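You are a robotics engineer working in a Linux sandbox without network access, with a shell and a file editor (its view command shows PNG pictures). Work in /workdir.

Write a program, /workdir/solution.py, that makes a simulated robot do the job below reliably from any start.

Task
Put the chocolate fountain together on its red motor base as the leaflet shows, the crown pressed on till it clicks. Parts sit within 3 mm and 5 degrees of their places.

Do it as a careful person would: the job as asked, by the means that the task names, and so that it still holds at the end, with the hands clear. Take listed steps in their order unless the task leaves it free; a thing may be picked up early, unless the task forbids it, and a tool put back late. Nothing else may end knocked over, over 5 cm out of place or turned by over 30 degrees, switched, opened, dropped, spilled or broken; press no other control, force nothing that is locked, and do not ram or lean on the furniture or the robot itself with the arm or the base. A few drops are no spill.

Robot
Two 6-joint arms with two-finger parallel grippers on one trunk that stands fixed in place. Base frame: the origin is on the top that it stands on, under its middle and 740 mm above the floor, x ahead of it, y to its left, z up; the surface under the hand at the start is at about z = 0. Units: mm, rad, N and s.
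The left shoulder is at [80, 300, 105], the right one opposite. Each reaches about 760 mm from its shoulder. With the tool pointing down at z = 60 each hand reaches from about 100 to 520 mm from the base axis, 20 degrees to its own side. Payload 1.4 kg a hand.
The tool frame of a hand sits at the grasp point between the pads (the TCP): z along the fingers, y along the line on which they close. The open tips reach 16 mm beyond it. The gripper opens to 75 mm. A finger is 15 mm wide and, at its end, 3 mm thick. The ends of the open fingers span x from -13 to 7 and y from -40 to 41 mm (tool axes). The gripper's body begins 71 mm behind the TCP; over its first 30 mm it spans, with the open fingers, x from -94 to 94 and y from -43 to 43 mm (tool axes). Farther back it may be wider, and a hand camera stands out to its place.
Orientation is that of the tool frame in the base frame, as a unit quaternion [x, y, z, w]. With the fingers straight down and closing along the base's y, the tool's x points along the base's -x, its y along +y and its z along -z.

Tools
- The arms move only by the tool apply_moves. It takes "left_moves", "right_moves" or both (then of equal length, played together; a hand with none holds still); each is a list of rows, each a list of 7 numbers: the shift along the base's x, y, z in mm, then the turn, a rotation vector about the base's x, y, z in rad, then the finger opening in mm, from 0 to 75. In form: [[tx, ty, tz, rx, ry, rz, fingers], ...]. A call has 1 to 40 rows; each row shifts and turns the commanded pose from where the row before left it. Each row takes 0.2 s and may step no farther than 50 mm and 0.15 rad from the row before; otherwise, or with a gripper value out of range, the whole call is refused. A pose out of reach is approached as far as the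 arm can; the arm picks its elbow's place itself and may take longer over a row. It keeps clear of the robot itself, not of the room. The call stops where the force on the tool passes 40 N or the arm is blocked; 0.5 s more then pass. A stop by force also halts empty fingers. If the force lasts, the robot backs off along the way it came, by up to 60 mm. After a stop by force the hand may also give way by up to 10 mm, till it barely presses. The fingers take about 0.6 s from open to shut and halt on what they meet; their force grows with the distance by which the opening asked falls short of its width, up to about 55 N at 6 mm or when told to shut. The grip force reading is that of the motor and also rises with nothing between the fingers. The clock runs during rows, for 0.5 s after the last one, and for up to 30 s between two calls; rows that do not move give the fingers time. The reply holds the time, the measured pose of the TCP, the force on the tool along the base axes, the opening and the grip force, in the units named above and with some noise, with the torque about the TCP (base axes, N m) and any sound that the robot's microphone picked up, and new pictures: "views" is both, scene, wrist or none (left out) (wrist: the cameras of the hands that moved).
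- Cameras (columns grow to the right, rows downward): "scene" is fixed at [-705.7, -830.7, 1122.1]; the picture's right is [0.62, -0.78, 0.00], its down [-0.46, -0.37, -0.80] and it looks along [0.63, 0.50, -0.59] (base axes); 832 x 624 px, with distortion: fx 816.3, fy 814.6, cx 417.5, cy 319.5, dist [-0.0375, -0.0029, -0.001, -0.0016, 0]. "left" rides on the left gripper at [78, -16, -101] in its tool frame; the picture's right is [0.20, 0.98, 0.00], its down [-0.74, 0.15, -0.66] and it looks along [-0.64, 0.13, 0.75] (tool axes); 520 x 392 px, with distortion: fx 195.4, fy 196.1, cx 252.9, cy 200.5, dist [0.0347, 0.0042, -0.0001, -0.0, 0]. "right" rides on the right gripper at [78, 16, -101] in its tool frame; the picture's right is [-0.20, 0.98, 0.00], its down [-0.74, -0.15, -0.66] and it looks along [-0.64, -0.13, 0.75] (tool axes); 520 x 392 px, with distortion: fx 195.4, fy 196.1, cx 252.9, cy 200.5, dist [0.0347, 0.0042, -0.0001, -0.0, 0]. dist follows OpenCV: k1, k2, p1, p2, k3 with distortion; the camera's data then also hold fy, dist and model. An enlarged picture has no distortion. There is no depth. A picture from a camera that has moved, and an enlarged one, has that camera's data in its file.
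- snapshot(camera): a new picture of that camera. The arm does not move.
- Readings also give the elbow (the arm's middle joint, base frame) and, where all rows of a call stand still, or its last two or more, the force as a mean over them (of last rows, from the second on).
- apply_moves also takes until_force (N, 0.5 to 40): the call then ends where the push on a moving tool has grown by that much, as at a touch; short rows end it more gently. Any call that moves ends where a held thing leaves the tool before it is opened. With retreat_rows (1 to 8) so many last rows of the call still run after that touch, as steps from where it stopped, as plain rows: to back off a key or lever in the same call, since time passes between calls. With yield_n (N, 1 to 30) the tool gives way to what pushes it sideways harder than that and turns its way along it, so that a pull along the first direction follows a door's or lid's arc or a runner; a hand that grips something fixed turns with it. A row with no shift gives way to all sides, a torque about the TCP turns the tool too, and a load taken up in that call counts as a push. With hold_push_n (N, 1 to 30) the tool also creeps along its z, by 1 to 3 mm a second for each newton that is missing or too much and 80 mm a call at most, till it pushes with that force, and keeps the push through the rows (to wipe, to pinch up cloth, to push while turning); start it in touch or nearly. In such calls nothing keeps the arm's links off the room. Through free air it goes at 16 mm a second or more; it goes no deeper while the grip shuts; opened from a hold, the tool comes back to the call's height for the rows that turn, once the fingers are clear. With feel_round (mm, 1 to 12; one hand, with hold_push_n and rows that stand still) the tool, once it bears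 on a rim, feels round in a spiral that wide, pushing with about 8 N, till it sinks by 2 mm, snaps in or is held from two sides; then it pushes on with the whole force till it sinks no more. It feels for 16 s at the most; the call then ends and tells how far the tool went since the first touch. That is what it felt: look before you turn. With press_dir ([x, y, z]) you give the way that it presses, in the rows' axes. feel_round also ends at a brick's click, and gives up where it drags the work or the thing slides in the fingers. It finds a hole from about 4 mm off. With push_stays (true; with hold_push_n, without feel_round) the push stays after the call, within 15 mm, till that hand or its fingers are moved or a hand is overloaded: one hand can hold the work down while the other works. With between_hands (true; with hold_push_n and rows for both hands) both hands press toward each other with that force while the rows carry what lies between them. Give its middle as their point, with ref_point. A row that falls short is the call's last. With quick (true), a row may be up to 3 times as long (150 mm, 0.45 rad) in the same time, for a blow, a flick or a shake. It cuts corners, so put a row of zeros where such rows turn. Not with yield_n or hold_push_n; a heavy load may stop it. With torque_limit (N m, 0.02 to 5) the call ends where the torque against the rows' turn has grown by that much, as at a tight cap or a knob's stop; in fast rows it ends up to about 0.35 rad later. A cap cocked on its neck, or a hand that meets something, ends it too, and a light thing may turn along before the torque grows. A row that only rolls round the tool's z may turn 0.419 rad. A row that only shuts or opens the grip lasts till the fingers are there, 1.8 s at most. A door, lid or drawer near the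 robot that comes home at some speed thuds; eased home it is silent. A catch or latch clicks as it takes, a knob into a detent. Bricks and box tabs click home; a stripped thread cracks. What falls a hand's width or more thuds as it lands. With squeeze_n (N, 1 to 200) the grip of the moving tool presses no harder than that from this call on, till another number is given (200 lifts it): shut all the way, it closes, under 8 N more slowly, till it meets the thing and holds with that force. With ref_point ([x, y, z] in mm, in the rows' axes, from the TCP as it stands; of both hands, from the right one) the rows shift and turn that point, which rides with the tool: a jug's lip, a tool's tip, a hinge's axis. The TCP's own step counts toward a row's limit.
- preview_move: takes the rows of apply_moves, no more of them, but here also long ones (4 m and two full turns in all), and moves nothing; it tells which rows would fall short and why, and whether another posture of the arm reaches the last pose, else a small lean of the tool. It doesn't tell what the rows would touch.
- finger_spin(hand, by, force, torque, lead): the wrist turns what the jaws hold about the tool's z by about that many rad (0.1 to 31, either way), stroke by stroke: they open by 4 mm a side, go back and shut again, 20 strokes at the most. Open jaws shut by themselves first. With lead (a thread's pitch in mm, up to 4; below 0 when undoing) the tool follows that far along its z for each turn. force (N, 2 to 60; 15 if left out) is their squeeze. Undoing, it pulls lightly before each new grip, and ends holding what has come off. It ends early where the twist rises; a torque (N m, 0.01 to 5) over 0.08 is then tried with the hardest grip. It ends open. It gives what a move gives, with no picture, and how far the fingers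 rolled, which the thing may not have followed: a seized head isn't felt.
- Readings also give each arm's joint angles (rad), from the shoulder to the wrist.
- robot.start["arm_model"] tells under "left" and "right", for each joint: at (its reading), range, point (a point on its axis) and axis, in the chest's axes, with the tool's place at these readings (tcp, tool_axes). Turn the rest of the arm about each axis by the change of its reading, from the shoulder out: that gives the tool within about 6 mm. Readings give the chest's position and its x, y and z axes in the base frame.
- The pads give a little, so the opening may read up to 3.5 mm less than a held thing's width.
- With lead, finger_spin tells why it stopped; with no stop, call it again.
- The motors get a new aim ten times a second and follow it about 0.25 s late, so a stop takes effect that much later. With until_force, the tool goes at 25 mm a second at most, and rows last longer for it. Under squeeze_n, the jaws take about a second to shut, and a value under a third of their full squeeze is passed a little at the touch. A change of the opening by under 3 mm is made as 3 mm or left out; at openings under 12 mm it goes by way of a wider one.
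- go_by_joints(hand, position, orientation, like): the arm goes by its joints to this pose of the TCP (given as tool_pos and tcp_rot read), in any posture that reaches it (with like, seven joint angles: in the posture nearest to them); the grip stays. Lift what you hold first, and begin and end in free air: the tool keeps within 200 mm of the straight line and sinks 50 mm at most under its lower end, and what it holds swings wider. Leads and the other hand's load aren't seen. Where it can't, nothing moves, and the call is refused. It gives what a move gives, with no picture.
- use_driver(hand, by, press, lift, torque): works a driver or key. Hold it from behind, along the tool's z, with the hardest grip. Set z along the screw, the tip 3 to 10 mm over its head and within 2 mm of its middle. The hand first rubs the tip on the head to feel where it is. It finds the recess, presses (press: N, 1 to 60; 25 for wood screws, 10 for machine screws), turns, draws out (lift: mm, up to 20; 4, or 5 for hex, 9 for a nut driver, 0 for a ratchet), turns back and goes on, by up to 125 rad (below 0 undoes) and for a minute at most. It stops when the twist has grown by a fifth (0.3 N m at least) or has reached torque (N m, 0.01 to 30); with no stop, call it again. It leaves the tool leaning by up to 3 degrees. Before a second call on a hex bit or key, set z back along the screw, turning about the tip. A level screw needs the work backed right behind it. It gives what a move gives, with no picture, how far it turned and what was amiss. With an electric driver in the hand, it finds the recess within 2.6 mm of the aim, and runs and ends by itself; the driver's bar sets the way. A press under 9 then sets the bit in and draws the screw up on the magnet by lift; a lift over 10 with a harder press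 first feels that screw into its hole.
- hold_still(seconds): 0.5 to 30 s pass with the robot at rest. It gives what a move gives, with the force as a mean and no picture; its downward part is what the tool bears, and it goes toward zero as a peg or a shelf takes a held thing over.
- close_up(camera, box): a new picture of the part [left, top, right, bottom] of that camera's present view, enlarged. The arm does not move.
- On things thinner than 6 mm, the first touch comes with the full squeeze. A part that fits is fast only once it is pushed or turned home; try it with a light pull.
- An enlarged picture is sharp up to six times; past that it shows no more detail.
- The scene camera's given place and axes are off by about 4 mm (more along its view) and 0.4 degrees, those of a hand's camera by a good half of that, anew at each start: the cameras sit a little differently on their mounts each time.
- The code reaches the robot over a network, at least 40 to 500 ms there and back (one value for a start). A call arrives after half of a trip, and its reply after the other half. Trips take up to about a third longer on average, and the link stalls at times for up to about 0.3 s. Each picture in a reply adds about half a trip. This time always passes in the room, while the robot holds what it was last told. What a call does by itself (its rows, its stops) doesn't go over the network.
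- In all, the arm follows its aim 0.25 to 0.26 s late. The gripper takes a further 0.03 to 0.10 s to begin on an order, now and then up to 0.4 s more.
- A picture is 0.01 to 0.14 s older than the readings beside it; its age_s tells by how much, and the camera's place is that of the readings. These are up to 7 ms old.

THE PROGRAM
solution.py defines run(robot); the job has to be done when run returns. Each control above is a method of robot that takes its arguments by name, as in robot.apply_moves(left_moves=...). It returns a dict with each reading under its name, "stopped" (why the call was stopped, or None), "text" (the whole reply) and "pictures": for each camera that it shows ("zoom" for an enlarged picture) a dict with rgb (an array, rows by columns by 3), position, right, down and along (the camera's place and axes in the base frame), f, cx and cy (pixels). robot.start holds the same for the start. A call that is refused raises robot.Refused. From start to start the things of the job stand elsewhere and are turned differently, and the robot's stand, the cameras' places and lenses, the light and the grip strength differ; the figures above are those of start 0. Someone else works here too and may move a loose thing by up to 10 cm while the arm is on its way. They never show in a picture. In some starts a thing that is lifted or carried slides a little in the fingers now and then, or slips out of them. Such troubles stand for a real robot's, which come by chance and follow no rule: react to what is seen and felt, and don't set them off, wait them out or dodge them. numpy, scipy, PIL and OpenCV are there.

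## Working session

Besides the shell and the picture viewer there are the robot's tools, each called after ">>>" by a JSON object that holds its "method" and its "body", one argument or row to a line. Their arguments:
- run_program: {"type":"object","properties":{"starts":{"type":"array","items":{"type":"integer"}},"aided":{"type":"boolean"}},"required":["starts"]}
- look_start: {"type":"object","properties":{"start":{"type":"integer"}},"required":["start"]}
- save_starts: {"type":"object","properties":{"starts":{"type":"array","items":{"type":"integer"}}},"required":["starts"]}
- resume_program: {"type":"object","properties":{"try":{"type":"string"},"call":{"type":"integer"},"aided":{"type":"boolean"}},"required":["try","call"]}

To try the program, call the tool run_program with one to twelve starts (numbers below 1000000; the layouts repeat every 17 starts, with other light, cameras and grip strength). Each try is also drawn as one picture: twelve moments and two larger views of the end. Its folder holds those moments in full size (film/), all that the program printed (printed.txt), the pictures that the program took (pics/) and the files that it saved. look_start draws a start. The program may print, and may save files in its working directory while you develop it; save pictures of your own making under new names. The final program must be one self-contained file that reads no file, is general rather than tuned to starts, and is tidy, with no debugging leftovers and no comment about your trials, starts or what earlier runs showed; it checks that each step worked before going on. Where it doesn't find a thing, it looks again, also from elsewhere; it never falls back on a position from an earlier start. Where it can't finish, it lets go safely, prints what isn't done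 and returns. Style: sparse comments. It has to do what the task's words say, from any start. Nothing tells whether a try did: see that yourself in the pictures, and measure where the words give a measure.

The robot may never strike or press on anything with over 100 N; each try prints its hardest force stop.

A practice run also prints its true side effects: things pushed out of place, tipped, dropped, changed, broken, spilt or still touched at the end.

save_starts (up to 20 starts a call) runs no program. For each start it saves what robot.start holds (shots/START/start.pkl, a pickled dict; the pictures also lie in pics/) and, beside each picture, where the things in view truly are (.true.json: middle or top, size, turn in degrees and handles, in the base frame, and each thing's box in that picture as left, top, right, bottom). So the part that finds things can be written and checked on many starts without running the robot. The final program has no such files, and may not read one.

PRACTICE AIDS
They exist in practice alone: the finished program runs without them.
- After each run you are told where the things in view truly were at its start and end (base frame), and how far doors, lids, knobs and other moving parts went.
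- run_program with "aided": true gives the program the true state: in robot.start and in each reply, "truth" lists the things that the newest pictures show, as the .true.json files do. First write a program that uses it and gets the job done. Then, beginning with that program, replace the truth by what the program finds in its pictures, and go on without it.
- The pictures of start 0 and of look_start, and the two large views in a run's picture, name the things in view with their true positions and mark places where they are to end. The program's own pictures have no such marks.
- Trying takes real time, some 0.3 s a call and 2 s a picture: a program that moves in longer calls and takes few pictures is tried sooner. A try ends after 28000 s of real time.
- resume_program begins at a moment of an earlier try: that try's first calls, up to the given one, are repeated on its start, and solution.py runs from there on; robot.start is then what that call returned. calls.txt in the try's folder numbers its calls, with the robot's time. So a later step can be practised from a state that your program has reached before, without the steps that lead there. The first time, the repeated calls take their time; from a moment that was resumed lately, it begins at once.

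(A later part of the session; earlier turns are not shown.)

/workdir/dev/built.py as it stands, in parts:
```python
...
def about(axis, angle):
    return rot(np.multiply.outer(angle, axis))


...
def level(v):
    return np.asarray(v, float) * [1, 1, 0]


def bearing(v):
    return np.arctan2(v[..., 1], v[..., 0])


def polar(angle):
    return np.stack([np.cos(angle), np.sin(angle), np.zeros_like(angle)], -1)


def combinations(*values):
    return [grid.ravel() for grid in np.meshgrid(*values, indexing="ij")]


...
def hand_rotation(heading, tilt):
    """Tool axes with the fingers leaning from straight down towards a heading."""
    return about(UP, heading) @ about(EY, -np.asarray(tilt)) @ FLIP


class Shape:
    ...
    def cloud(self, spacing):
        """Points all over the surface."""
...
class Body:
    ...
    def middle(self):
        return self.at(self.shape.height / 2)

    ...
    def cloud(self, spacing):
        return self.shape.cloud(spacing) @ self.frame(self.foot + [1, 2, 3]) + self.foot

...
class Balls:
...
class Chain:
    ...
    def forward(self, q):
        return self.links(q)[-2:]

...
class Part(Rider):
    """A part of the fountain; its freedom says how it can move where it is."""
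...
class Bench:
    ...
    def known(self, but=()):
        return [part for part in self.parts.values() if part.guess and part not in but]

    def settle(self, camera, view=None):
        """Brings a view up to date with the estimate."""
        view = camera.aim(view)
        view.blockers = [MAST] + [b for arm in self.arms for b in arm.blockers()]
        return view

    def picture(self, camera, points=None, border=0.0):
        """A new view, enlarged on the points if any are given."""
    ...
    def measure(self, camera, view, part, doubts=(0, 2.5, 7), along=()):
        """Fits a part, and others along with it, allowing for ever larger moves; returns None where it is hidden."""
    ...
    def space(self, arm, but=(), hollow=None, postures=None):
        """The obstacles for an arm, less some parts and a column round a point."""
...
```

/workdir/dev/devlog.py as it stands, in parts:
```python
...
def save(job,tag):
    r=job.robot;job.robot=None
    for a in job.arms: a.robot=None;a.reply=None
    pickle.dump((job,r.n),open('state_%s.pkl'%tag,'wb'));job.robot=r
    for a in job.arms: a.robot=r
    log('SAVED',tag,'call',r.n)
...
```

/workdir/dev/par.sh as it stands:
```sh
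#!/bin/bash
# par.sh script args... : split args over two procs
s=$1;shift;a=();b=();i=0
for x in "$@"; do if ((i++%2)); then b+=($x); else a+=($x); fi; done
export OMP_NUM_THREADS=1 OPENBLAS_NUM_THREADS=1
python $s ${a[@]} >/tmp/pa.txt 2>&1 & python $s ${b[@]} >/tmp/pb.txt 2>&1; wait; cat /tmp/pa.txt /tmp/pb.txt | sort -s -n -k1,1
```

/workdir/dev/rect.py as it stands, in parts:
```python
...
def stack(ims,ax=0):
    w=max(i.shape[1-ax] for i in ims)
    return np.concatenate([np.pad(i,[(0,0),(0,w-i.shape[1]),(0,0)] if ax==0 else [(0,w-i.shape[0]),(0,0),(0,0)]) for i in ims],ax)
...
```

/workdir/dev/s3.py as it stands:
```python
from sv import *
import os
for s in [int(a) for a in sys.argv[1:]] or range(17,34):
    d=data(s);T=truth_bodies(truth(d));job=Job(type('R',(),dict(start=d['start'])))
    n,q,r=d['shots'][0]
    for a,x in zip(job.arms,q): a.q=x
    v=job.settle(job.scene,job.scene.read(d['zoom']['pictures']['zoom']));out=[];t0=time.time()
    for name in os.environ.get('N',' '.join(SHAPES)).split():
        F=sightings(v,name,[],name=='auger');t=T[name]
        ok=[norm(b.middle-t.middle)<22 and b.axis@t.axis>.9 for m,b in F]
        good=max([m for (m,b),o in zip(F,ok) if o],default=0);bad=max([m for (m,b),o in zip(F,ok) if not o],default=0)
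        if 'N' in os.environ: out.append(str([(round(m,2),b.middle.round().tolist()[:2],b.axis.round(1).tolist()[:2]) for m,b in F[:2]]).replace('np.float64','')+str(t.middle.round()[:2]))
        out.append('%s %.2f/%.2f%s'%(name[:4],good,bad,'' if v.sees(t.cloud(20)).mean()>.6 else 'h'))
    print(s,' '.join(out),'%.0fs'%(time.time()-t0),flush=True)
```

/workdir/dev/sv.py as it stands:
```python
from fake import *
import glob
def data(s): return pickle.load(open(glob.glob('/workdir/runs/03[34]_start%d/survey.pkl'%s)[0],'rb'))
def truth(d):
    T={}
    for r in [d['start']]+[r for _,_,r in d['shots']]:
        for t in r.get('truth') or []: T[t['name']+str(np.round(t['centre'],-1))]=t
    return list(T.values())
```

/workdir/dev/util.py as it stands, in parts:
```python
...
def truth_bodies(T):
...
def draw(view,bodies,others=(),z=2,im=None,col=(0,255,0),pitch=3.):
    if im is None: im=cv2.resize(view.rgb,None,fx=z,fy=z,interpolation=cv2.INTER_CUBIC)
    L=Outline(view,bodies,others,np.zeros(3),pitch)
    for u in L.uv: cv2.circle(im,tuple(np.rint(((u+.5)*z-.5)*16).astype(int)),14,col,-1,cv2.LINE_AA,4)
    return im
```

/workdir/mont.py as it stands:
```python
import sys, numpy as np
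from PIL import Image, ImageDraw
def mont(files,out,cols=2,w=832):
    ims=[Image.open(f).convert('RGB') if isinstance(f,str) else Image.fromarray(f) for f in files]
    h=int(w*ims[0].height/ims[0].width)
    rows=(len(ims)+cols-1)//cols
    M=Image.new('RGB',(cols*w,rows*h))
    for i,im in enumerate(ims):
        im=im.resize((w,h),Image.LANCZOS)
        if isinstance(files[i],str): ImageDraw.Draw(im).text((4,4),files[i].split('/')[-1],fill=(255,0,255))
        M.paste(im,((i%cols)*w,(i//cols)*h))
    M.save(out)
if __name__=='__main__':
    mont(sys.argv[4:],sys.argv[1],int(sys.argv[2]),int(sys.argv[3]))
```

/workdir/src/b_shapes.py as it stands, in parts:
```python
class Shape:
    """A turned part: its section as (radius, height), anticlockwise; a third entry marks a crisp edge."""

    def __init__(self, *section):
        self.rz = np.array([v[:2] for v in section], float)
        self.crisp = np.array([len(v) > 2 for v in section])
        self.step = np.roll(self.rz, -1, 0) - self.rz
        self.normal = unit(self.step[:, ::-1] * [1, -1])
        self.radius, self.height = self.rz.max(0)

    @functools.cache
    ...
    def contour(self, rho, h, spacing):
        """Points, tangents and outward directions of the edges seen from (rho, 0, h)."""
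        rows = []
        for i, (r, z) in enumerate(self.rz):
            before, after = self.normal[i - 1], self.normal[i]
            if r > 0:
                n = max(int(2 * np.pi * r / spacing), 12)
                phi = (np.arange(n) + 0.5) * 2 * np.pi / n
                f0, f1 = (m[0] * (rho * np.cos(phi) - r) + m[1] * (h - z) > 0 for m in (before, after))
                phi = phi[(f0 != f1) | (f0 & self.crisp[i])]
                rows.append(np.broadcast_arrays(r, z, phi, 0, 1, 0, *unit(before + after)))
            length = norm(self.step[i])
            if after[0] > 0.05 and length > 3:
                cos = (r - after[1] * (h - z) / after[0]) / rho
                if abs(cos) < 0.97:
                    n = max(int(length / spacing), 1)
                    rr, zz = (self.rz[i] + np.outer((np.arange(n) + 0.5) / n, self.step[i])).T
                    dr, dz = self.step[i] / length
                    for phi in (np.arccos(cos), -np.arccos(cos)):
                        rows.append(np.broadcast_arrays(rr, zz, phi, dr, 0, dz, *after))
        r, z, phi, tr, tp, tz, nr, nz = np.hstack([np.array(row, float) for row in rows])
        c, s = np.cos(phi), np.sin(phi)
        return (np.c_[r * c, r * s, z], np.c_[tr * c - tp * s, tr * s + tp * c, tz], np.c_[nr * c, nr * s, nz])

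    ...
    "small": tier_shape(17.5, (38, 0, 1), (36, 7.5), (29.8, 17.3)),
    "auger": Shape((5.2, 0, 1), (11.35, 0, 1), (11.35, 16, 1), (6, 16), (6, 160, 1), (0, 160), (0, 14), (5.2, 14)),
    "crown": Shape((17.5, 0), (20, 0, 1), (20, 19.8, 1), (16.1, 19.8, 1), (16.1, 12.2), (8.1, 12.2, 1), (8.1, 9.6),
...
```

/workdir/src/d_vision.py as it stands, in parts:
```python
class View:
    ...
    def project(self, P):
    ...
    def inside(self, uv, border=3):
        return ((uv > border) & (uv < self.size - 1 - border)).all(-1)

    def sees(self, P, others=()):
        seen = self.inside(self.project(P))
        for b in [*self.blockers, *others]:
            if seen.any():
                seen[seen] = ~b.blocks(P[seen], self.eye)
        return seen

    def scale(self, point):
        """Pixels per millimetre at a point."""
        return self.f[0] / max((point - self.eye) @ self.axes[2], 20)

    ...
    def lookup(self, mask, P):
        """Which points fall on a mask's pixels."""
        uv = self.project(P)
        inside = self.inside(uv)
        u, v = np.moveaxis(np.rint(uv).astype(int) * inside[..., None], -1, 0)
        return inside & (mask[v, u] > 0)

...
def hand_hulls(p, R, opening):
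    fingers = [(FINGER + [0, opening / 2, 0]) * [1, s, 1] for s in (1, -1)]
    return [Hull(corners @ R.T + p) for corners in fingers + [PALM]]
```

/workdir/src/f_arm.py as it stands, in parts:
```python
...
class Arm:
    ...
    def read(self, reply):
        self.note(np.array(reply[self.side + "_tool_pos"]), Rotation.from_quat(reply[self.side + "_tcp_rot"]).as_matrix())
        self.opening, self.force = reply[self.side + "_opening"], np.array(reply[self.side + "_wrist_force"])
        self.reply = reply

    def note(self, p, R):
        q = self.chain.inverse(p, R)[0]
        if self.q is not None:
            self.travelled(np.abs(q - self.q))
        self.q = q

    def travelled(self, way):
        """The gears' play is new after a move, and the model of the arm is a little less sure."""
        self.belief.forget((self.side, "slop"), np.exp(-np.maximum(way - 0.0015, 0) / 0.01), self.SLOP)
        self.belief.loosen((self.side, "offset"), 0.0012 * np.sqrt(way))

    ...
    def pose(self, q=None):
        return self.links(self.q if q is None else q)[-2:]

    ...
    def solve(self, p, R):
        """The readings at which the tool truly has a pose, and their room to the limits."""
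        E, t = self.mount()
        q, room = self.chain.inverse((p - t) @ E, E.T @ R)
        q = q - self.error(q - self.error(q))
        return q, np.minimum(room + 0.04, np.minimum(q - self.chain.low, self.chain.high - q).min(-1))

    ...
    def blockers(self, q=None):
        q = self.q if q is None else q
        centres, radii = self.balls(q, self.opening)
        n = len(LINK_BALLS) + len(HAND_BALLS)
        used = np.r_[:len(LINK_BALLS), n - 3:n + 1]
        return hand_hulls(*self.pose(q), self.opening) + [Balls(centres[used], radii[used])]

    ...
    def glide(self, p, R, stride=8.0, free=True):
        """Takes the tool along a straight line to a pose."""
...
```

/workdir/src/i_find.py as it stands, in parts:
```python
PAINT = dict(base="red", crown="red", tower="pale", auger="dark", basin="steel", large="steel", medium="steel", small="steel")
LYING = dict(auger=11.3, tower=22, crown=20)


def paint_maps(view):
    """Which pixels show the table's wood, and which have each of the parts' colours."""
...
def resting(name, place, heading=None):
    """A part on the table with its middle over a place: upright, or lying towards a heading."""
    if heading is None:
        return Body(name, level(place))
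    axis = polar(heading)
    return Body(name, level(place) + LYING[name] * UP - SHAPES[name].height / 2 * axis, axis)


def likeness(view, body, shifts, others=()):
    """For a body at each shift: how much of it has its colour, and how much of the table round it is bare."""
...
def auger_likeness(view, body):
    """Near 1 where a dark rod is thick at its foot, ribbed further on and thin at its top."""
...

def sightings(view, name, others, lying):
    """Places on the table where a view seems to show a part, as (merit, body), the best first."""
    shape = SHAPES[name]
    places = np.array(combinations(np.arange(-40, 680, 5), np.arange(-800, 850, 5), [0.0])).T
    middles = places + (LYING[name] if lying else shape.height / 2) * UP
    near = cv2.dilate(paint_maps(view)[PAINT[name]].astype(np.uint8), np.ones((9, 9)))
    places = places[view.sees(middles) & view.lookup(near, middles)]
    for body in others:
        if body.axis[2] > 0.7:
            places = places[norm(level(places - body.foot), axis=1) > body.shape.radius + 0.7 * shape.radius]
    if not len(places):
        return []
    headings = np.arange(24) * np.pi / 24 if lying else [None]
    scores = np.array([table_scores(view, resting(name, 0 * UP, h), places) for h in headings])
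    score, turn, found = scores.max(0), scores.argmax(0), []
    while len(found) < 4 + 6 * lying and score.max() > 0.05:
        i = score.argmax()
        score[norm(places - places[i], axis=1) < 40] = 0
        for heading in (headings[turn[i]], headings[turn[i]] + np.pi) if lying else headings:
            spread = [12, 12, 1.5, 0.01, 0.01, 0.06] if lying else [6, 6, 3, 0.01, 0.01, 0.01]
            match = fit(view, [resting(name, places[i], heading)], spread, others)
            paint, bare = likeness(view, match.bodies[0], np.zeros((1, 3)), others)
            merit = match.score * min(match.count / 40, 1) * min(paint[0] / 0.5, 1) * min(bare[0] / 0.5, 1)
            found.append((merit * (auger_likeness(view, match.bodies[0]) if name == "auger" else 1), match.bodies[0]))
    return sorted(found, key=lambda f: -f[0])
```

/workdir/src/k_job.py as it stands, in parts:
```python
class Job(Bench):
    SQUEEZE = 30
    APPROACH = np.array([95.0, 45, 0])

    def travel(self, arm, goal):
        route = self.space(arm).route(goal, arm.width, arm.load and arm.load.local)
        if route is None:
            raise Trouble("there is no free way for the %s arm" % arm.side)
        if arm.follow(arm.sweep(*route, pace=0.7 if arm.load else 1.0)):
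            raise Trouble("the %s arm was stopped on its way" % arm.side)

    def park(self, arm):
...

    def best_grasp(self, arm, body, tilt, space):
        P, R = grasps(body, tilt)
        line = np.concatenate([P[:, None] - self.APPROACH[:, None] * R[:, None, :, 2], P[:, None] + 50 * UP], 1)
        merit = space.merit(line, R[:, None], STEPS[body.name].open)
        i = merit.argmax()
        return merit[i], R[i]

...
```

```bash
cd /workdir && python - <<'E'
s=open('src/i_find.py').read()
s=s.replace('''    places = np.array(combinations(np.arange(-40, 680, 5), np.arange(-800, 850, 5), [0.0])).T
''','''    places = TABLE.reshape(-1, 3)
''')
s=s.replace('''LYING = dict(auger=11.3, tower=22, crown=20)
''','''LYING = dict(auger=11.3, tower=22, crown=20)
CELL = 5
TABLE = np.stack(np.meshgrid(np.arange(-60, 760, CELL), np.arange(-850, 900, CELL), 0.0, indexing="ij"), -1)[:, :, 0]
''')
i=s.index("            spread = [12, 12, 1.5")
s=s[:i]+'''            found.append(judge(view, resting(name, places[i], heading), others))
    return sorted(found, key=lambda f: -f[0])


def disc(radius):
    return cv2.getStructuringElement(cv2.MORPH_ELLIPSE, (2 * int(radius / CELL) + 1,) * 2)


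def skyline(heights):
    """Points on the tops and sides of a height map of the table."""
    heights, places = cv2.dilate(heights, np.ones((2, 2)))[::2, ::2], TABLE[::2, ::2]
    floor = cv2.erode(heights, np.ones((3, 3)))
    return np.vstack([(places + (heights - drop)[..., None] * UP)[(heights - drop >= floor) & (heights > drop)]
                      for drop in range(0, 300, 15)])
'''
s=s.replace('''def sightings(''','''def judge(view, body, others):
    """Fits a body on the table; returns how well it then matches, and the body."""
    spread = [7, 7, 3, 0.01, 0.01, 0.01] if body.axis[2] > 0.7 else [12, 12, 1.5, 0.01, 0.01, 0.06]
    match = fit(view, [body], spread, others)
    body = match.bodies[0]
    paint, bare = likeness(view, body, np.zeros((1, 3)), others)
    merit = match.score * min(match.count / 40, 1) * min(paint[0] / 0.5, 1) * min(bare[0] / 0.5, 1)
    if body.name == "auger":
        merit *= auger_likeness(view, body)
    return merit, resting(body.name, body.middle, None if body.axis[2] > 0.7 else bearing(body.axis))


def sightings(''')
open('src/i_find.py','w').write(s)

s=open('src/k_job.py').read()
i,j=s.index("    def travel"),s.index("    def best_grasp")
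moves=s[i:j]
s=s[:i]+s[j:]
s=s.replace("class Job(Bench)","class Job(Survey)")
open('src/k_job.py','w').write(s)
open('src/j_survey.py','w').write('''class Survey(Bench):
    """Finds the parts and maps what else stands on the table."""

    def __init__(self, robot):
        super().__init__(robot)
        self.bare, self.seen, self.white = (np.zeros(TABLE.shape[:2], int) for _ in range(3))
        self.own = (np.abs(TABLE[..., 0] - 20) < 70) & (np.abs(TABLE[..., 1]) < 430)
        self.clutter = skyline(np.clip(165 + 1.8 * (TABLE[..., 0] - 480), 165, 290) * ~self.own)

'''+moves+'''    def rise(self):
        for arm in self.arms:
            p, R = arm.pose()
            arm.glide(p + 60 * UP, about(np.cross(UP, polar(arm.q[0])), -0.25) @ R)

    def outlooks(self):
        """Yields views of the table: from the fixed camera, then from each hand as it turns."""
        for arm in self.arms:
            self.park(arm)
        yield self.scene, self.picture(self.scene, TABLE[12:-30:10, 60:-35:10].reshape(-1, 3) + 50 * UP, 40)
        for arm in self.arms:
            for yaw in np.sign(arm.chain.foot[1]) * rad([-65, -20, 25]):
                out, z, tilt = np.array([(240, 240, 0.45), (200, 290, 0.65), (200, 360, 0.95)]).T
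                P, R = arm.chain.foot + np.outer(out, polar(yaw)) + np.outer(z, UP), hand_rotation(yaw, tilt)
                for i in np.flatnonzero(self.space(arm).merit(P[:, None], R[:, None], arm.width) > 0.1)[:1]:
                    self.travel(arm, arm.solve(P[i], R[i])[0])
                    yield arm.camera, self.picture(arm.camera)
            self.park(arm)

    def review(self, camera, view):
        """Measures the known parts in a view, and with them the camera; tells whether any was found."""
        parts = [p for p in self.known() if p.on not in self.arms and view.sees(p.body.cloud(25)).mean() > 0.3]
        parts.sort(key=lambda p: norm(p.body.middle - view.eye) / np.sqrt(p.body.shape.radius))
        if parts[1:]:
            self.measure(camera, view, parts[0], (0,), along=parts)
        found = [self.measure(camera, view, part, (0,)) for part in parts]
        self.settle(camera, view)
        return any(found)

    def identify(self, part, views, clues, fallen):
        """Weighs the places where the views show a part; returns the body if one is well borne out."""
        others = [p.body for p in self.known([part])]
        poses = {part.name == "auger", part.name in LYING and (fallen or part.name == "auger")}
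        for lying in poses:
            clues += [(body, []) for merit, body in sightings(views[-1], part.name, others, lying)[:2] if merit > 0.35]
        for body, votes in clues:
            for view in views[len(votes):]:
                clear = view.sees(body.cloud(15), others).mean() > 0.7 and view.scale(body.middle) > 0.3
                votes.append(max(judge(view, body, others)[0] - 0.45, -0.12) if clear else 0)
        free = [(sum(votes), body) for body, votes in clues if all(norm(body.middle - b.middle) > 40 for b in others)]
        support, body = max(free, key=lambda clue: clue[0], default=(0, None))
        return body if support > 0.2 else None

    def find(self, parts, first=False):
        """Looks round until the parts are found; the first time it also maps the whole table."""
        views, clues = [], {part: [] for part in parts}
        for part in parts:
            part.guess = None
        for camera, view in self.outlooks():
            steady = self.review(camera, view) or camera is self.scene
            views.append(view)
            for part in [part for part in parts if not part.guess]:
                body = self.identify(part, views, clues[part], not first)
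                if body:
                    part.put(body, Part.STANDING if body.axis[2] > 0.7 else Part.LYING, 12)
                    self.measure(camera, view, part, (0,))
            if first and (steady or self.spread(camera, self.known()[0]) < 10):
                self.chart(self.settle(camera, view))
            if not first and all(part.guess for part in parts):
                break
        self.map_clutter()
        return all(part.guess for part in parts)

    def chart(self, view):
        """Notes where a view shows the bare table and where something else."""
        points, maps = TABLE.reshape(-1, 3), paint_maps(view)
        near = [Balls(b.cloud(20), np.full(len(b.cloud(20)), 20)) for b in (p.body for p in self.known())]
        seen = view.sees(points).reshape(self.bare.shape)
        self.bare += seen & view.lookup(cv2.erode(maps["wood"].astype(np.uint8), np.ones((2, 2))), TABLE)
        seen[seen] = view.sees(TABLE[seen], near)
        self.seen += seen
        self.white += seen & view.lookup(maps["paper"], TABLE)

    def map_clutter(self):
        """What never showed as bare table is taken for a box, or for a leaflet leaning back where it is white."""
        for part in self.known():
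            if part.on is None:
                near = KDTree(level(part.body.cloud(12))).query(TABLE, distance_upper_bound=18)[0]
                self.bare += np.isfinite(near)
        taken = cv2.morphologyEx(np.uint8((self.seen > 0) & (self.bare == 0) & ~self.own), cv2.MORPH_OPEN, disc(12))
        paper = cv2.morphologyEx(np.uint8(2 * self.white > self.seen) * taken, cv2.MORPH_CLOSE, disc(40))
        paper = cv2.dilate(cv2.morphologyEx(paper, cv2.MORPH_OPEN, disc(90)), disc(40))
        front = np.maximum.accumulate(np.where(taken, -60, TABLE[..., 0]))
        self.heights = taken * np.where(paper, np.minimum(1.8 * (TABLE[..., 0] - front), 280), 125)
        self.clutter = skyline(self.heights)
''')
s=open('src/f_arm.py').read()
s=s.replace('''        return hand_hulls(*self.pose(q), self.opening) + [Balls(centres[used], radii[used])]''','''        links = Balls(np.vstack([centres[used], self.chain.foot + 40 * UP]), np.r_[radii[used], 50])
        return hand_hulls(*self.pose(q), self.opening) + [links]''')
open('src/f_arm.py','w').write(s)
E
cat > dev/s5.py <<'E'
from sv import *
def replay(s):
    d=data(s);job=Job(type('R',(),dict(start=d['start'])))
    def outlooks():
        S=d['shots']
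        for k in (0,3,2,1,6,5,4):
            n,q,r=S[k]
            for a,x in zip(job.arms,q): a.note(*a.chain.forward(x))
            cam=job.scene if n=='scene' else job.arms[n=='right'].camera
            yield cam,job.settle(cam,cam.read(d['zoom']['pictures']['zoom'] if n=='scene' else r['pictures'][n]))
            job.hist.append(len(job.known()))
    job.outlooks=outlooks;job.hist=[]
    _rev=job.review;job.rev=[]
    def rev(c,v): job.rev.append(_rev(c,v));return job.rev[-1]
    job.review=rev
    job.find(list(job.parts.values()),True)
    return job,d
if __name__=='__main__':
  for s in [int(a) for a in sys.argv[1:]]:
    t0=time.time();job,d=replay(s);T=truth_bodies(truth(d))
    print(s,job.hist,''.join(str(int(r)) for r in job.rev),' '.join('%s %s'%(n[:4],'%.0f%s'%(norm(p.body.middle-T[n].middle),'!'*int(p.body.axis@T[n].axis<.99)) if p.guess else 'NONE') for n,p in job.parts.items()),len(job.clutter),'%.0fs'%(time.time()-t0),flush=True)
    im=np.dstack([job.heights*.9]*3).astype(np.uint8);im[(job.heights==0)&(job.bare>0)]=(0,70,0)
    px=lambda P:np.rint((P[:,1::-1]-[-850,-60])/5).astype(int)
    for t in truth(d):
        if t['name'] in NAMES: continue
        c=np.array(t['centre']);g=np.array([(1,1,0),(1,-1,0),(-1,-1,0),(-1,1,0)])*t['size']/2@about(UP,rad(t['yaw'])).T+c
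        cv2.polylines(im,[px(g)],True,(255,0,0))
    for p in job.known():
        for u in px(p.body.cloud(8)): im[u[1],u[0]]=(0,160,255)
    Image.fromarray(im[::-1,::-1]).save('/workdir/pics/map%d.png'%s)
E
dev/par.sh dev/s5.py $(seq 17 33); python -c "
from mont import mont
mont(['pics/map%d.png'%s for s in range(17,34)],'pics/a.png',4,450)"
```

```text
17 [8, 8, 8, 8, 8, 8, 8] 0111111 base 4 basi 3 towe 2 larg 2 medi 4 smal 3 auge 4 crow 5 12505 12s
18 [5, 6, 6, 6, 7, 7, 7] 0111110 base 11 basi 12 towe 12 larg 10 medi 9 smal 10 auge NONE crow 12 11597 36s
19 [5, 6, 6, 7, 7, 7, 7] 0111110 base 11 basi NONE towe 12 larg 12 medi 12 smal 12 auge 10 crow 12 13232 29s
20 [6, 6, 6, 7, 8, 8, 8] 0110111 base 2 basi 1 towe 3 larg 3 medi 4 smal 4 auge 6 crow 4 12459 21s
21 [3, 5, 7, 7, 7, 8, 8] 0111111 base 9 basi 9 towe 9 larg 9 medi 10 smal 8 auge 9 crow 8 14114 27s
22 [7, 7, 7, 8, 8, 8, 8] 0111110 base 1 basi 3 towe 3 larg 2 medi 3 smal 4 auge 3 crow 2 13786 17s
23 [7, 7, 8, 8, 8, 8, 8] 0111110 base 1 basi 0 towe 2 larg 1 medi 2 smal 3 auge 1 crow 2 11829 19s
24 [7, 7, 7, 7, 8, 8, 8] 0111111 base 7 basi 6 towe 8 larg 8 medi 6 smal 8 auge 7 crow 8 12191 17s
25 [3, 5, 8, 8, 8, 8, 8] 0111110 base 8 basi 11 towe 8 larg 4 medi 2 smal 5 auge 11 crow 5 12731 26s
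26 [5, 6, 7, 7, 7, 7, 7] 0111111 base 5 basi 6 towe 4 larg 4 medi NONE smal 3 auge 7 crow 3 14122 24s
27 [7, 7, 7, 7, 7, 7, 7] 0111111 base 3 basi NONE towe 4 larg 4 medi 4 smal 4 auge 3 crow 5 13018 19s
28 [6, 7, 7, 8, 8, 8, 8] 0110111 base 1 basi 2 towe 2 larg 1 medi 2 smal 3 auge 5 crow 2 13065 24s
29 [5, 7, 7, 8, 8, 8, 8] 0110110 base 6 basi 5 towe 9 larg 8 medi 8 smal 8 auge 4 crow 7 12289 24s
30 [7, 7, 7, 7, 7, 7, 7] 0110111 base 7 basi NONE towe 8 larg 8 medi 6 smal 6 auge 9 crow 6 16259 18s
31 [6, 6, 6, 6, 6, 6, 6] 0111110 base 3 basi NONE towe 3 larg 3 medi 3 smal 4 auge NONE crow 4 12588 33s
32 [4, 6, 7, 7, 7, 7, 7] 0111110 base 2 basi 2 towe 1 larg 3 medi 4 smal 1 auge 2 crow NONE 11166 16s
33 [7, 7, 7, 7, 8, 8, 8] 0110111 base 7 basi 8 towe 7 larg 8 medi 7 smal 7 auge 7 crow 8 13237 15s
```

View /workdir/pics/a.png

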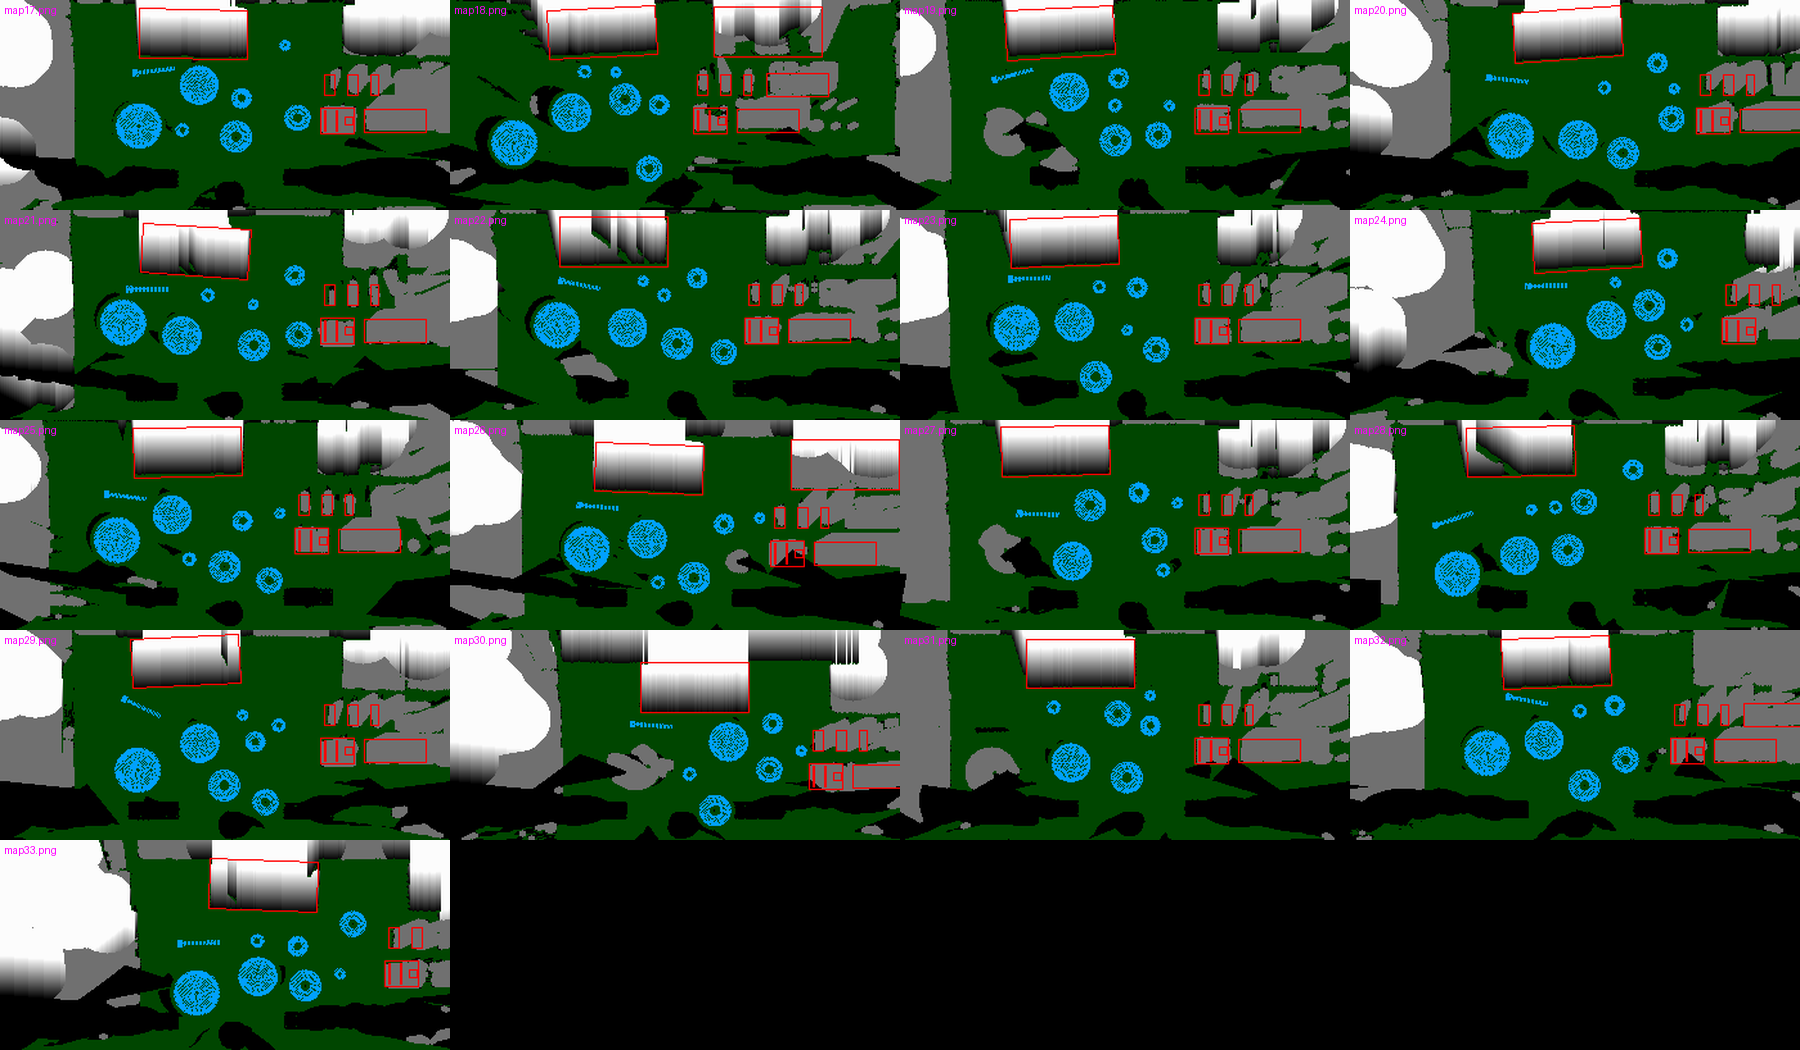

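```bash
cd /workdir && cat > dev/s6.py <<'E'
from s5 import *
_id=Survey.identify
def ident(self,part,views,clues,fallen):
    r=_id(self,part,views,clues,fallen);self.dbg=getattr(self,'dbg',{});self.dbg[part.name]=(clues,views);return r
Survey.identify=ident
s=int(sys.argv[1]);job,d=replay(s);T=truth_bodies(truth(d));ims=[]
for n,p in job.parts.items():
    if not p.guess:
        clues,views=job.dbg[n];print(s,n,T[n].middle)
        for b,v in clues: print(s,b.middle.round(),b.axis.round(1),np.round(v,2))
        for v in views:
            if v.sees(T[n].cloud(20)).mean()>.5:
                m,b=judge(v,T[n],[]);print(s,'  judge %.2f'%m,np.ravel(likeness(v,b,np.zeros((1,3)))),auger_likeness(v,b),fit(v,[b],[1,1,1,.01,.01,.01]).score,v.scale(b.middle))
                u=v.project(b.middle).astype(int);im=np.pad(draw(v,[b],z=3),((240,240),(240,240),(0,0)));ims.append(im[3*u[1]+60:3*u[1]+420,3*u[0]:3*u[0]+480])
mont(ims,'/workdir/pics/s%d.png'%s,4,400)
E
dev/par.sh dev/s6.py 18 31; python -c "
from PIL import Image
a,b=Image.open('pics/s18.png'),Image.open('pics/s31.png');m=Image.new('RGB',(1600,a.height+b.height));m.paste(a,(0,0));m.paste(b,(0,a.height));m.save('pics/a.png')"
```

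```text
18 auger [387. 683.  11.]
18 [405. 688.  11.] [-0.5 -0.8  0. ] [-0.04  0.    0.   -0.02  0.    0.    0.  ]
18 [407. 692.  11.] [-0.5 -0.8  0. ] [-0.04  0.    0.   -0.02  0.    0.    0.  ]
18 [ 519. -103.   11.] [-0.8  0.5  0. ] [ 0.   -0.12 -0.12  0.   -0.12 -0.12  0.  ]
18 [470. -67.  11.] [0.9 0.5 0. ] [ 0.   -0.12 -0.06  0.   -0.12 -0.12  0.  ]
18 [403. 681.  11.] [0.6 0.8 0. ] [-0.1  0.   0.  -0.   0.   0.   0. ]
18 [403. 680.  11.] [-0.6 -0.8  0. ] [ 0.01  0.    0.   -0.01  0.    0.    0.  ]
18 [417. 696.  11.] [0.5 0.9 0. ] [-0.12  0.    0.    0.02  0.    0.    0.  ]
18 [475. -16.  11.] [-0.4  0.9  0. ] [ 0.   -0.12 -0.12  0.   -0.12  0.    0.  ]
18   judge 0.43 [1.   0.94] 0.7666666666666666 0.6056560008427071 0.5825513341563202
18   judge 0.44 [0.9  0.39] 0.828 0.6779792313289531 0.4450347476296159
18   judge 0.03 [0.5  0.57] 0.0552 0.6732875319497837 0.21344280034911134
31 basin [196.   520.    18.05]
31 [597.  40.  18.] [0. 0. 1.] [-0.07 -0.12 -0.12  0.   -0.12  0.    0.  ]
31 [ 260. -333.   18.] [0. 0. 1.] [0 0 0 0 0 0 0]
31 [ 299. -330.   18.] [0. 0. 1.] [ 0.   -0.05  0.    0.    0.    0.    0.  ]
31 [560. 312.  18.] [0. 0. 1.] [-0.12  0.    0.    0.    0.   -0.12  0.  ]
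31 [358. 655.  18.] [0. 0. 1.] [ 0.    0.    0.   -0.12  0.    0.    0.  ]
31 [437. 660.  18.] [0. 0. 1.] [-0.12  0.    0.   -0.12  0.    0.    0.  ]
31 [575. 142.  18.] [0. 0. 1.] [-0.12 -0.12 -0.12  0.    0.   -0.07  0.  ]
31   judge 0.38 [0.95 0.22] 0.1723296296296296 0.8493745420914415 0.8827530266933038
31 auger [360. 516.  11.]
31 [367. 510.  11.] [-0. -1.  0.] [0.08 0.   0.   0.01 0.   0.   0.  ]
31 [368. 513.  11.] [-0.1  1.   0. ] [0.02 0.   0.   0.   0.   0.   0.  ]
31 [ 468. -294.   11.] [0.9 0.4 0. ] [ 0.    0.   -0.12  0.    0.   -0.12 -0.12]
31 [ 575. -363.   11.] [-0.7  0.7  0. ] [ 0.    0.   -0.07  0.    0.   -0.12  0.  ]
31 [287. 697.  11.] [-1. -0.  0.] [0.   0.   0.   0.04 0.   0.   0.  ]
31 [364. 514.  11.] [ 0. -1.  0.] [0.08 0.   0.   0.02 0.   0.   0.  ]
31 [360. 511.  11.] [ 0. -1.  0.] [0.08 0.   0.   0.02 0.   0.   0.  ]
31 [ 90. 272.  11.] [-0. -1.  0.] [0 0 0 0 0 0 0]
31   judge 0.52 [0.9  0.94] 0.9199999999999999 0.5640884790150558 0.5699062544679323
31   judge 0.47 [0.9 1. ] 0.9199999999999999 0.4929613064515529 0.5599383228983636
31   judge 0.62 [0.9  0.94] 1.0733333333333333 0.6144359386239118 0.2516167183566144
```

View /workdir/pics/a.png

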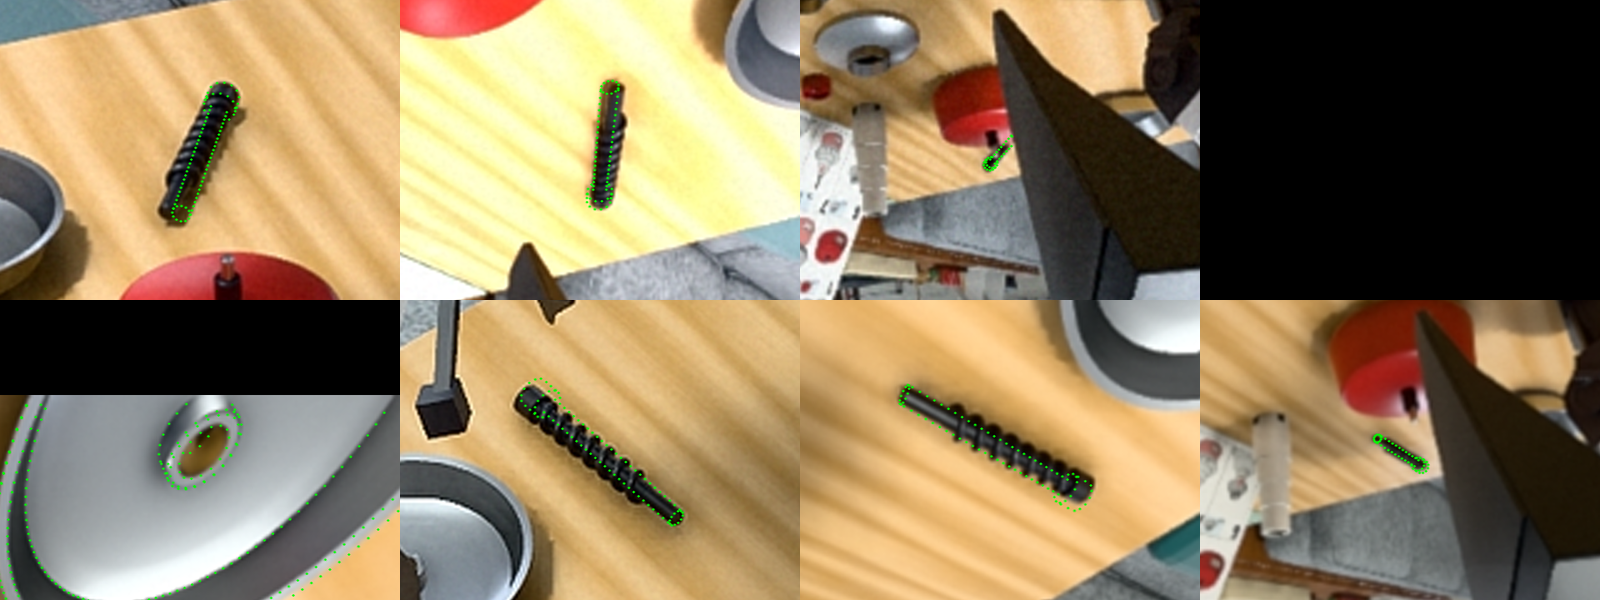

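```bash
cd /workdir && python - <<'E'
s=open('src/b_shapes.py').read()
s=s.replace('''    """A turned part: its section as (radius, height), anticlockwise; a third entry marks a crisp edge."""
''','''    """A turned part: its section as (radius, height), anticlockwise.
    A third entry marks a crisp edge (1), or the start of a ribbed stretch that has an outline only from afar (2)."""
''')
s=s.replace("        self.crisp = np.array([len(v) > 2 for v in section])\n","        self.crisp, self.ribbed = (np.array([v[2:] == (mark,) for v in section]) for mark in (1, 2))\n")
s=s.replace("""            before, after = self.normal[i - 1], self.normal[i]
""","""            before, after = self.normal[i - 1], self.normal[i]
            if self.ribbed[i] and spacing < 2.5:
                continue
""")
s=s.replace('''Shape((5.2, 0, 1), (11.35, 0, 1), (11.35, 16, 1), (6, 16), (6, 160, 1), (0, 160), (0, 14), (5.2, 14)),''','''Shape((4.8, 0, 1), (11.35, 0, 1), (11.35, 16, 2), (10.8, 20, 2), (10.8, 117, 2), (6, 124), (6, 160, 1),
                   (0, 160), (0, 14), (4.8, 14)),''')
open('src/b_shapes.py','w').write(s)

s=open('src/j_survey.py').read()
i,j=s.index("    def outlooks"),s.index("    def review")
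s=s[:i]+'''    def overview(self):
        return self.scene, self.picture(self.scene, TABLE[12:-30:10, 60:-35:10].reshape(-1, 3) + 50 * UP, 40)

    def outlooks(self, yaws, stance):
        """Yields views of the table, from the fixed camera and from each hand as it turns."""
        out, z, tilt = np.array([stance, (200, 290, 0.65), (200, 360, 0.95)]).T
        for arm in self.arms:
            self.park(arm)
        yield self.overview()
        for arm in self.arms:
            for yaw in np.sign(arm.chain.foot[1]) * rad(yaws):
                P, R = arm.chain.foot + np.outer(out, polar(yaw)) + np.outer(z, UP), hand_rotation(yaw, tilt)
                for i in np.flatnonzero(self.space(arm).merit(P[:, None], R[:, None], arm.width) > 0.1)[:1]:
                    self.travel(arm, arm.solve(P[i], R[i])[0])
                    yield arm.camera, self.picture(arm.camera)
                    if abs(yaw) == rad(abs(yaws[0])):
                        yield self.overview()
            self.park(arm)

'''+s[j:]
i,j=s.index("    def find"),s.index("    def chart")
s=s[:i]+'''    def find(self, parts, first=False):
        """Looks round until the parts are found; the first time it also maps the whole table."""
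        views, clues = [], {part: [] for part in parts}
        for part in parts:
            part.guess = None
        for sweep in self.SWEEPS:
            for camera, view in self.outlooks(*sweep):
                steady = self.review(camera, view) or camera is self.scene
                views.append(view)
                for part in [part for part in parts if not part.guess]:
                    body = self.identify(part, views, clues[part], not first)
                    if body:
                        part.put(body, Part.STANDING if body.axis[2] > 0.7 else Part.LYING, 12)
                        self.measure(camera, view, part, (0,))
                if steady or any(self.spread(camera, part) < 10 for part in self.known()):
                    self.chart(self.settle(camera, view))
                if not first and all(part.guess for part in parts):
                    break
            self.map_clutter()
            if all(part.guess for part in parts):
                return True
        return False

'''+s[j:]
s=s.replace('''    """Finds the parts and maps what else stands on the table."""
''','''    """Finds the parts and maps what else stands on the table."""
    SWEEPS = [((-65, -20, 25), (240, 240, 0.45)), ((-85, -40, 5, 50, 80), (185, 195, 0.3))]
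''')
i,j=s.index("    def chart"),s.index("    def map_clutter")
s=s[:i]+'''    def chart(self, view):
        """Notes where a view shows the bare table and where something else."""
        maps = paint_maps(view)
        covered = np.zeros(maps["wood"].shape, np.uint8)
        for part in self.known():
            uv = view.project(part.body.cloud(15))
            if view.inside(uv).any():
                cv2.fillConvexPoly(covered, cv2.convexHull(uv[uv[:, 0] > -1e4].astype(np.int32)), 1)
        seen = view.sees(TABLE.reshape(-1, 3)).reshape(self.bare.shape) & ~view.lookup(cv2.dilate(covered, disc(25)), TABLE)
        self.bare += seen & view.lookup(cv2.erode(np.uint8(maps["wood"]), np.ones((2, 2))), TABLE)
        self.white += seen & view.lookup(maps["paper"], TABLE)
        self.seen += seen

'''+s[j:]
s=s.replace("np.where(paper, np.minimum","np.where((paper > 0) & (front > 150), np.minimum")
s=s.replace('''        poses = {part.name == "auger", part.name in LYING and (fallen or part.name == "auger")}
        for lying in poses:''','''        for lying in [True] if part.name == "auger" else [False, True][:1 + (fallen and part.name in LYING)]:''')
open('src/j_survey.py','w').write(s)
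s=open('dev/s5.py').read()
s=s.replace("def outlooks():\n        S=d['shots']","def outlooks(yaws,stance):\n        S=d['shots']\n        if len(yaws)>3: return")
s=s.replace("            job.hist.append(len(job.known()))","""            job.hist.append(len(job.known()))
        for a in job.arms: a.note(*pose(d['start'],a.side))
        yield job.scene,job.settle(job.scene,job.scene.read(d['start']['pictures']['scene']))
        job.hist.append(len(job.known()))""")
open('dev/s5.py','w').write(s)
E
dev/par.sh dev/s5.py $(seq 17 33); N=auger dev/par.sh dev/s3.py $(seq 17 33) | awk '{print $1,$(NF-1)}' | xargs
```

```text
17 [8, 8, 8, 8, 8, 8, 8, 8] 01111111 base 3 basi 3 towe 2 larg 2 medi 4 smal 3 auge 4 crow 5 11344 13s
18 [5, 6, 6, 7, 8, 8, 8, 8] 01111101 base 11 basi 12 towe 12 larg 10 medi 8 smal 10 auge 12 crow 12 11375 26s
19 [5, 6, 6, 7, 7, 7, 7, 8] 01111101 base 11 basi 10 towe 11 larg 11 medi 12 smal 11 auge 5! crow 12 11608 33s
20 [6, 6, 6, 7, 8, 8, 8, 8] 01101111 base 2 basi 1 towe 2 larg 3 medi 4 smal 3 auge 1 crow 4 11634 23s
21 [4, 6, 7, 7, 7, 8, 8, 8] 01111111 base 8 basi 8 towe 8 larg 9 medi 9 smal 8 auge 9 crow 8 13023 23s
22 [7, 7, 7, 7, 7, 7, 7, 8] 01111101 base 2 basi 2 towe 3 larg 2 medi 3 smal 4 auge 3 crow 2 11941 23s
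23 [7, 7, 8, 8, 8, 8, 8, 8] 01111101 base 1 basi 0 towe 2 larg 1 medi 2 smal 2 auge 1 crow 2 11560 19s
24 [7, 7, 7, 7, 8, 8, 8, 8] 01101111 base 7 basi 7 towe 8 larg 7 medi 6 smal 8 auge 7 crow 7 12333 18s
25 [3, 5, 8, 8, 8, 8, 8, 8] 01111101 base 10 basi 12 towe 9 larg 6 medi 5 smal 7 auge 12 crow 7 13190 29s
26 [6, 7, 7, 7, 7, 7, 7, 7] 01111111 base 6 basi 7 towe 4 larg 4 medi NONE smal 3 auge 6 crow 3 13753 21s
27 [6, 6, 7, 7, 7, 7, 7, 8] 01111111 base 2 basi 1 towe 4 larg 3 medi 3 smal 3 auge 1 crow 4 12149 29s
28 [6, 7, 7, 8, 8, 8, 8, 8] 01101111 base 2 basi 2 towe 2 larg 1 medi 2 smal 2 auge 3 crow 2 12576 26s
29 [5, 7, 8, 8, 8, 8, 8, 8] 01111101 base 6 basi 5 towe 8 larg 7 medi 8 smal 7 auge 3 crow 7 12106 24s
30 [7, 7, 7, 7, 7, 7, 7, 8] 01101111 base 5 basi 6 towe 6 larg 6 medi 5 smal 4 auge 7 crow 4 14423 19s
31 [7, 7, 7, 7, 7, 7, 7, 7] 01111101 base 2 basi NONE towe 3 larg 3 medi 3 smal 4 auge 1 crow 4 12537 19s
32 [4, 6, 7, 7, 7, 7, 7, 7] 01111101 base 2 basi 3 towe 2 larg 0 medi 1 smal 2 auge 2 crow NONE 10659 17s
33 [7, 7, 7, 7, 8, 8, 8, 8] 01101111 base 7 basi 6 towe 6 larg 8 medi 7 smal 7 auge 6 crow 8 12328 17s
17 0.89/0.44 18 0.66/0.25 19 0.13/0.43h 20 0.00/0.34h 21 0.84/0.53 22 0.75/0.33 23 0.63/0.33 24 0.75/0.25 25 0.83/0.33 26 0.87/0.21 27 0.80/0.44 28 0.00/0.47h 29 0.00/0.13h 30 0.76/0.39 31 0.89/0.52 32 0.78/0.39 33 0.87/0.36
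```

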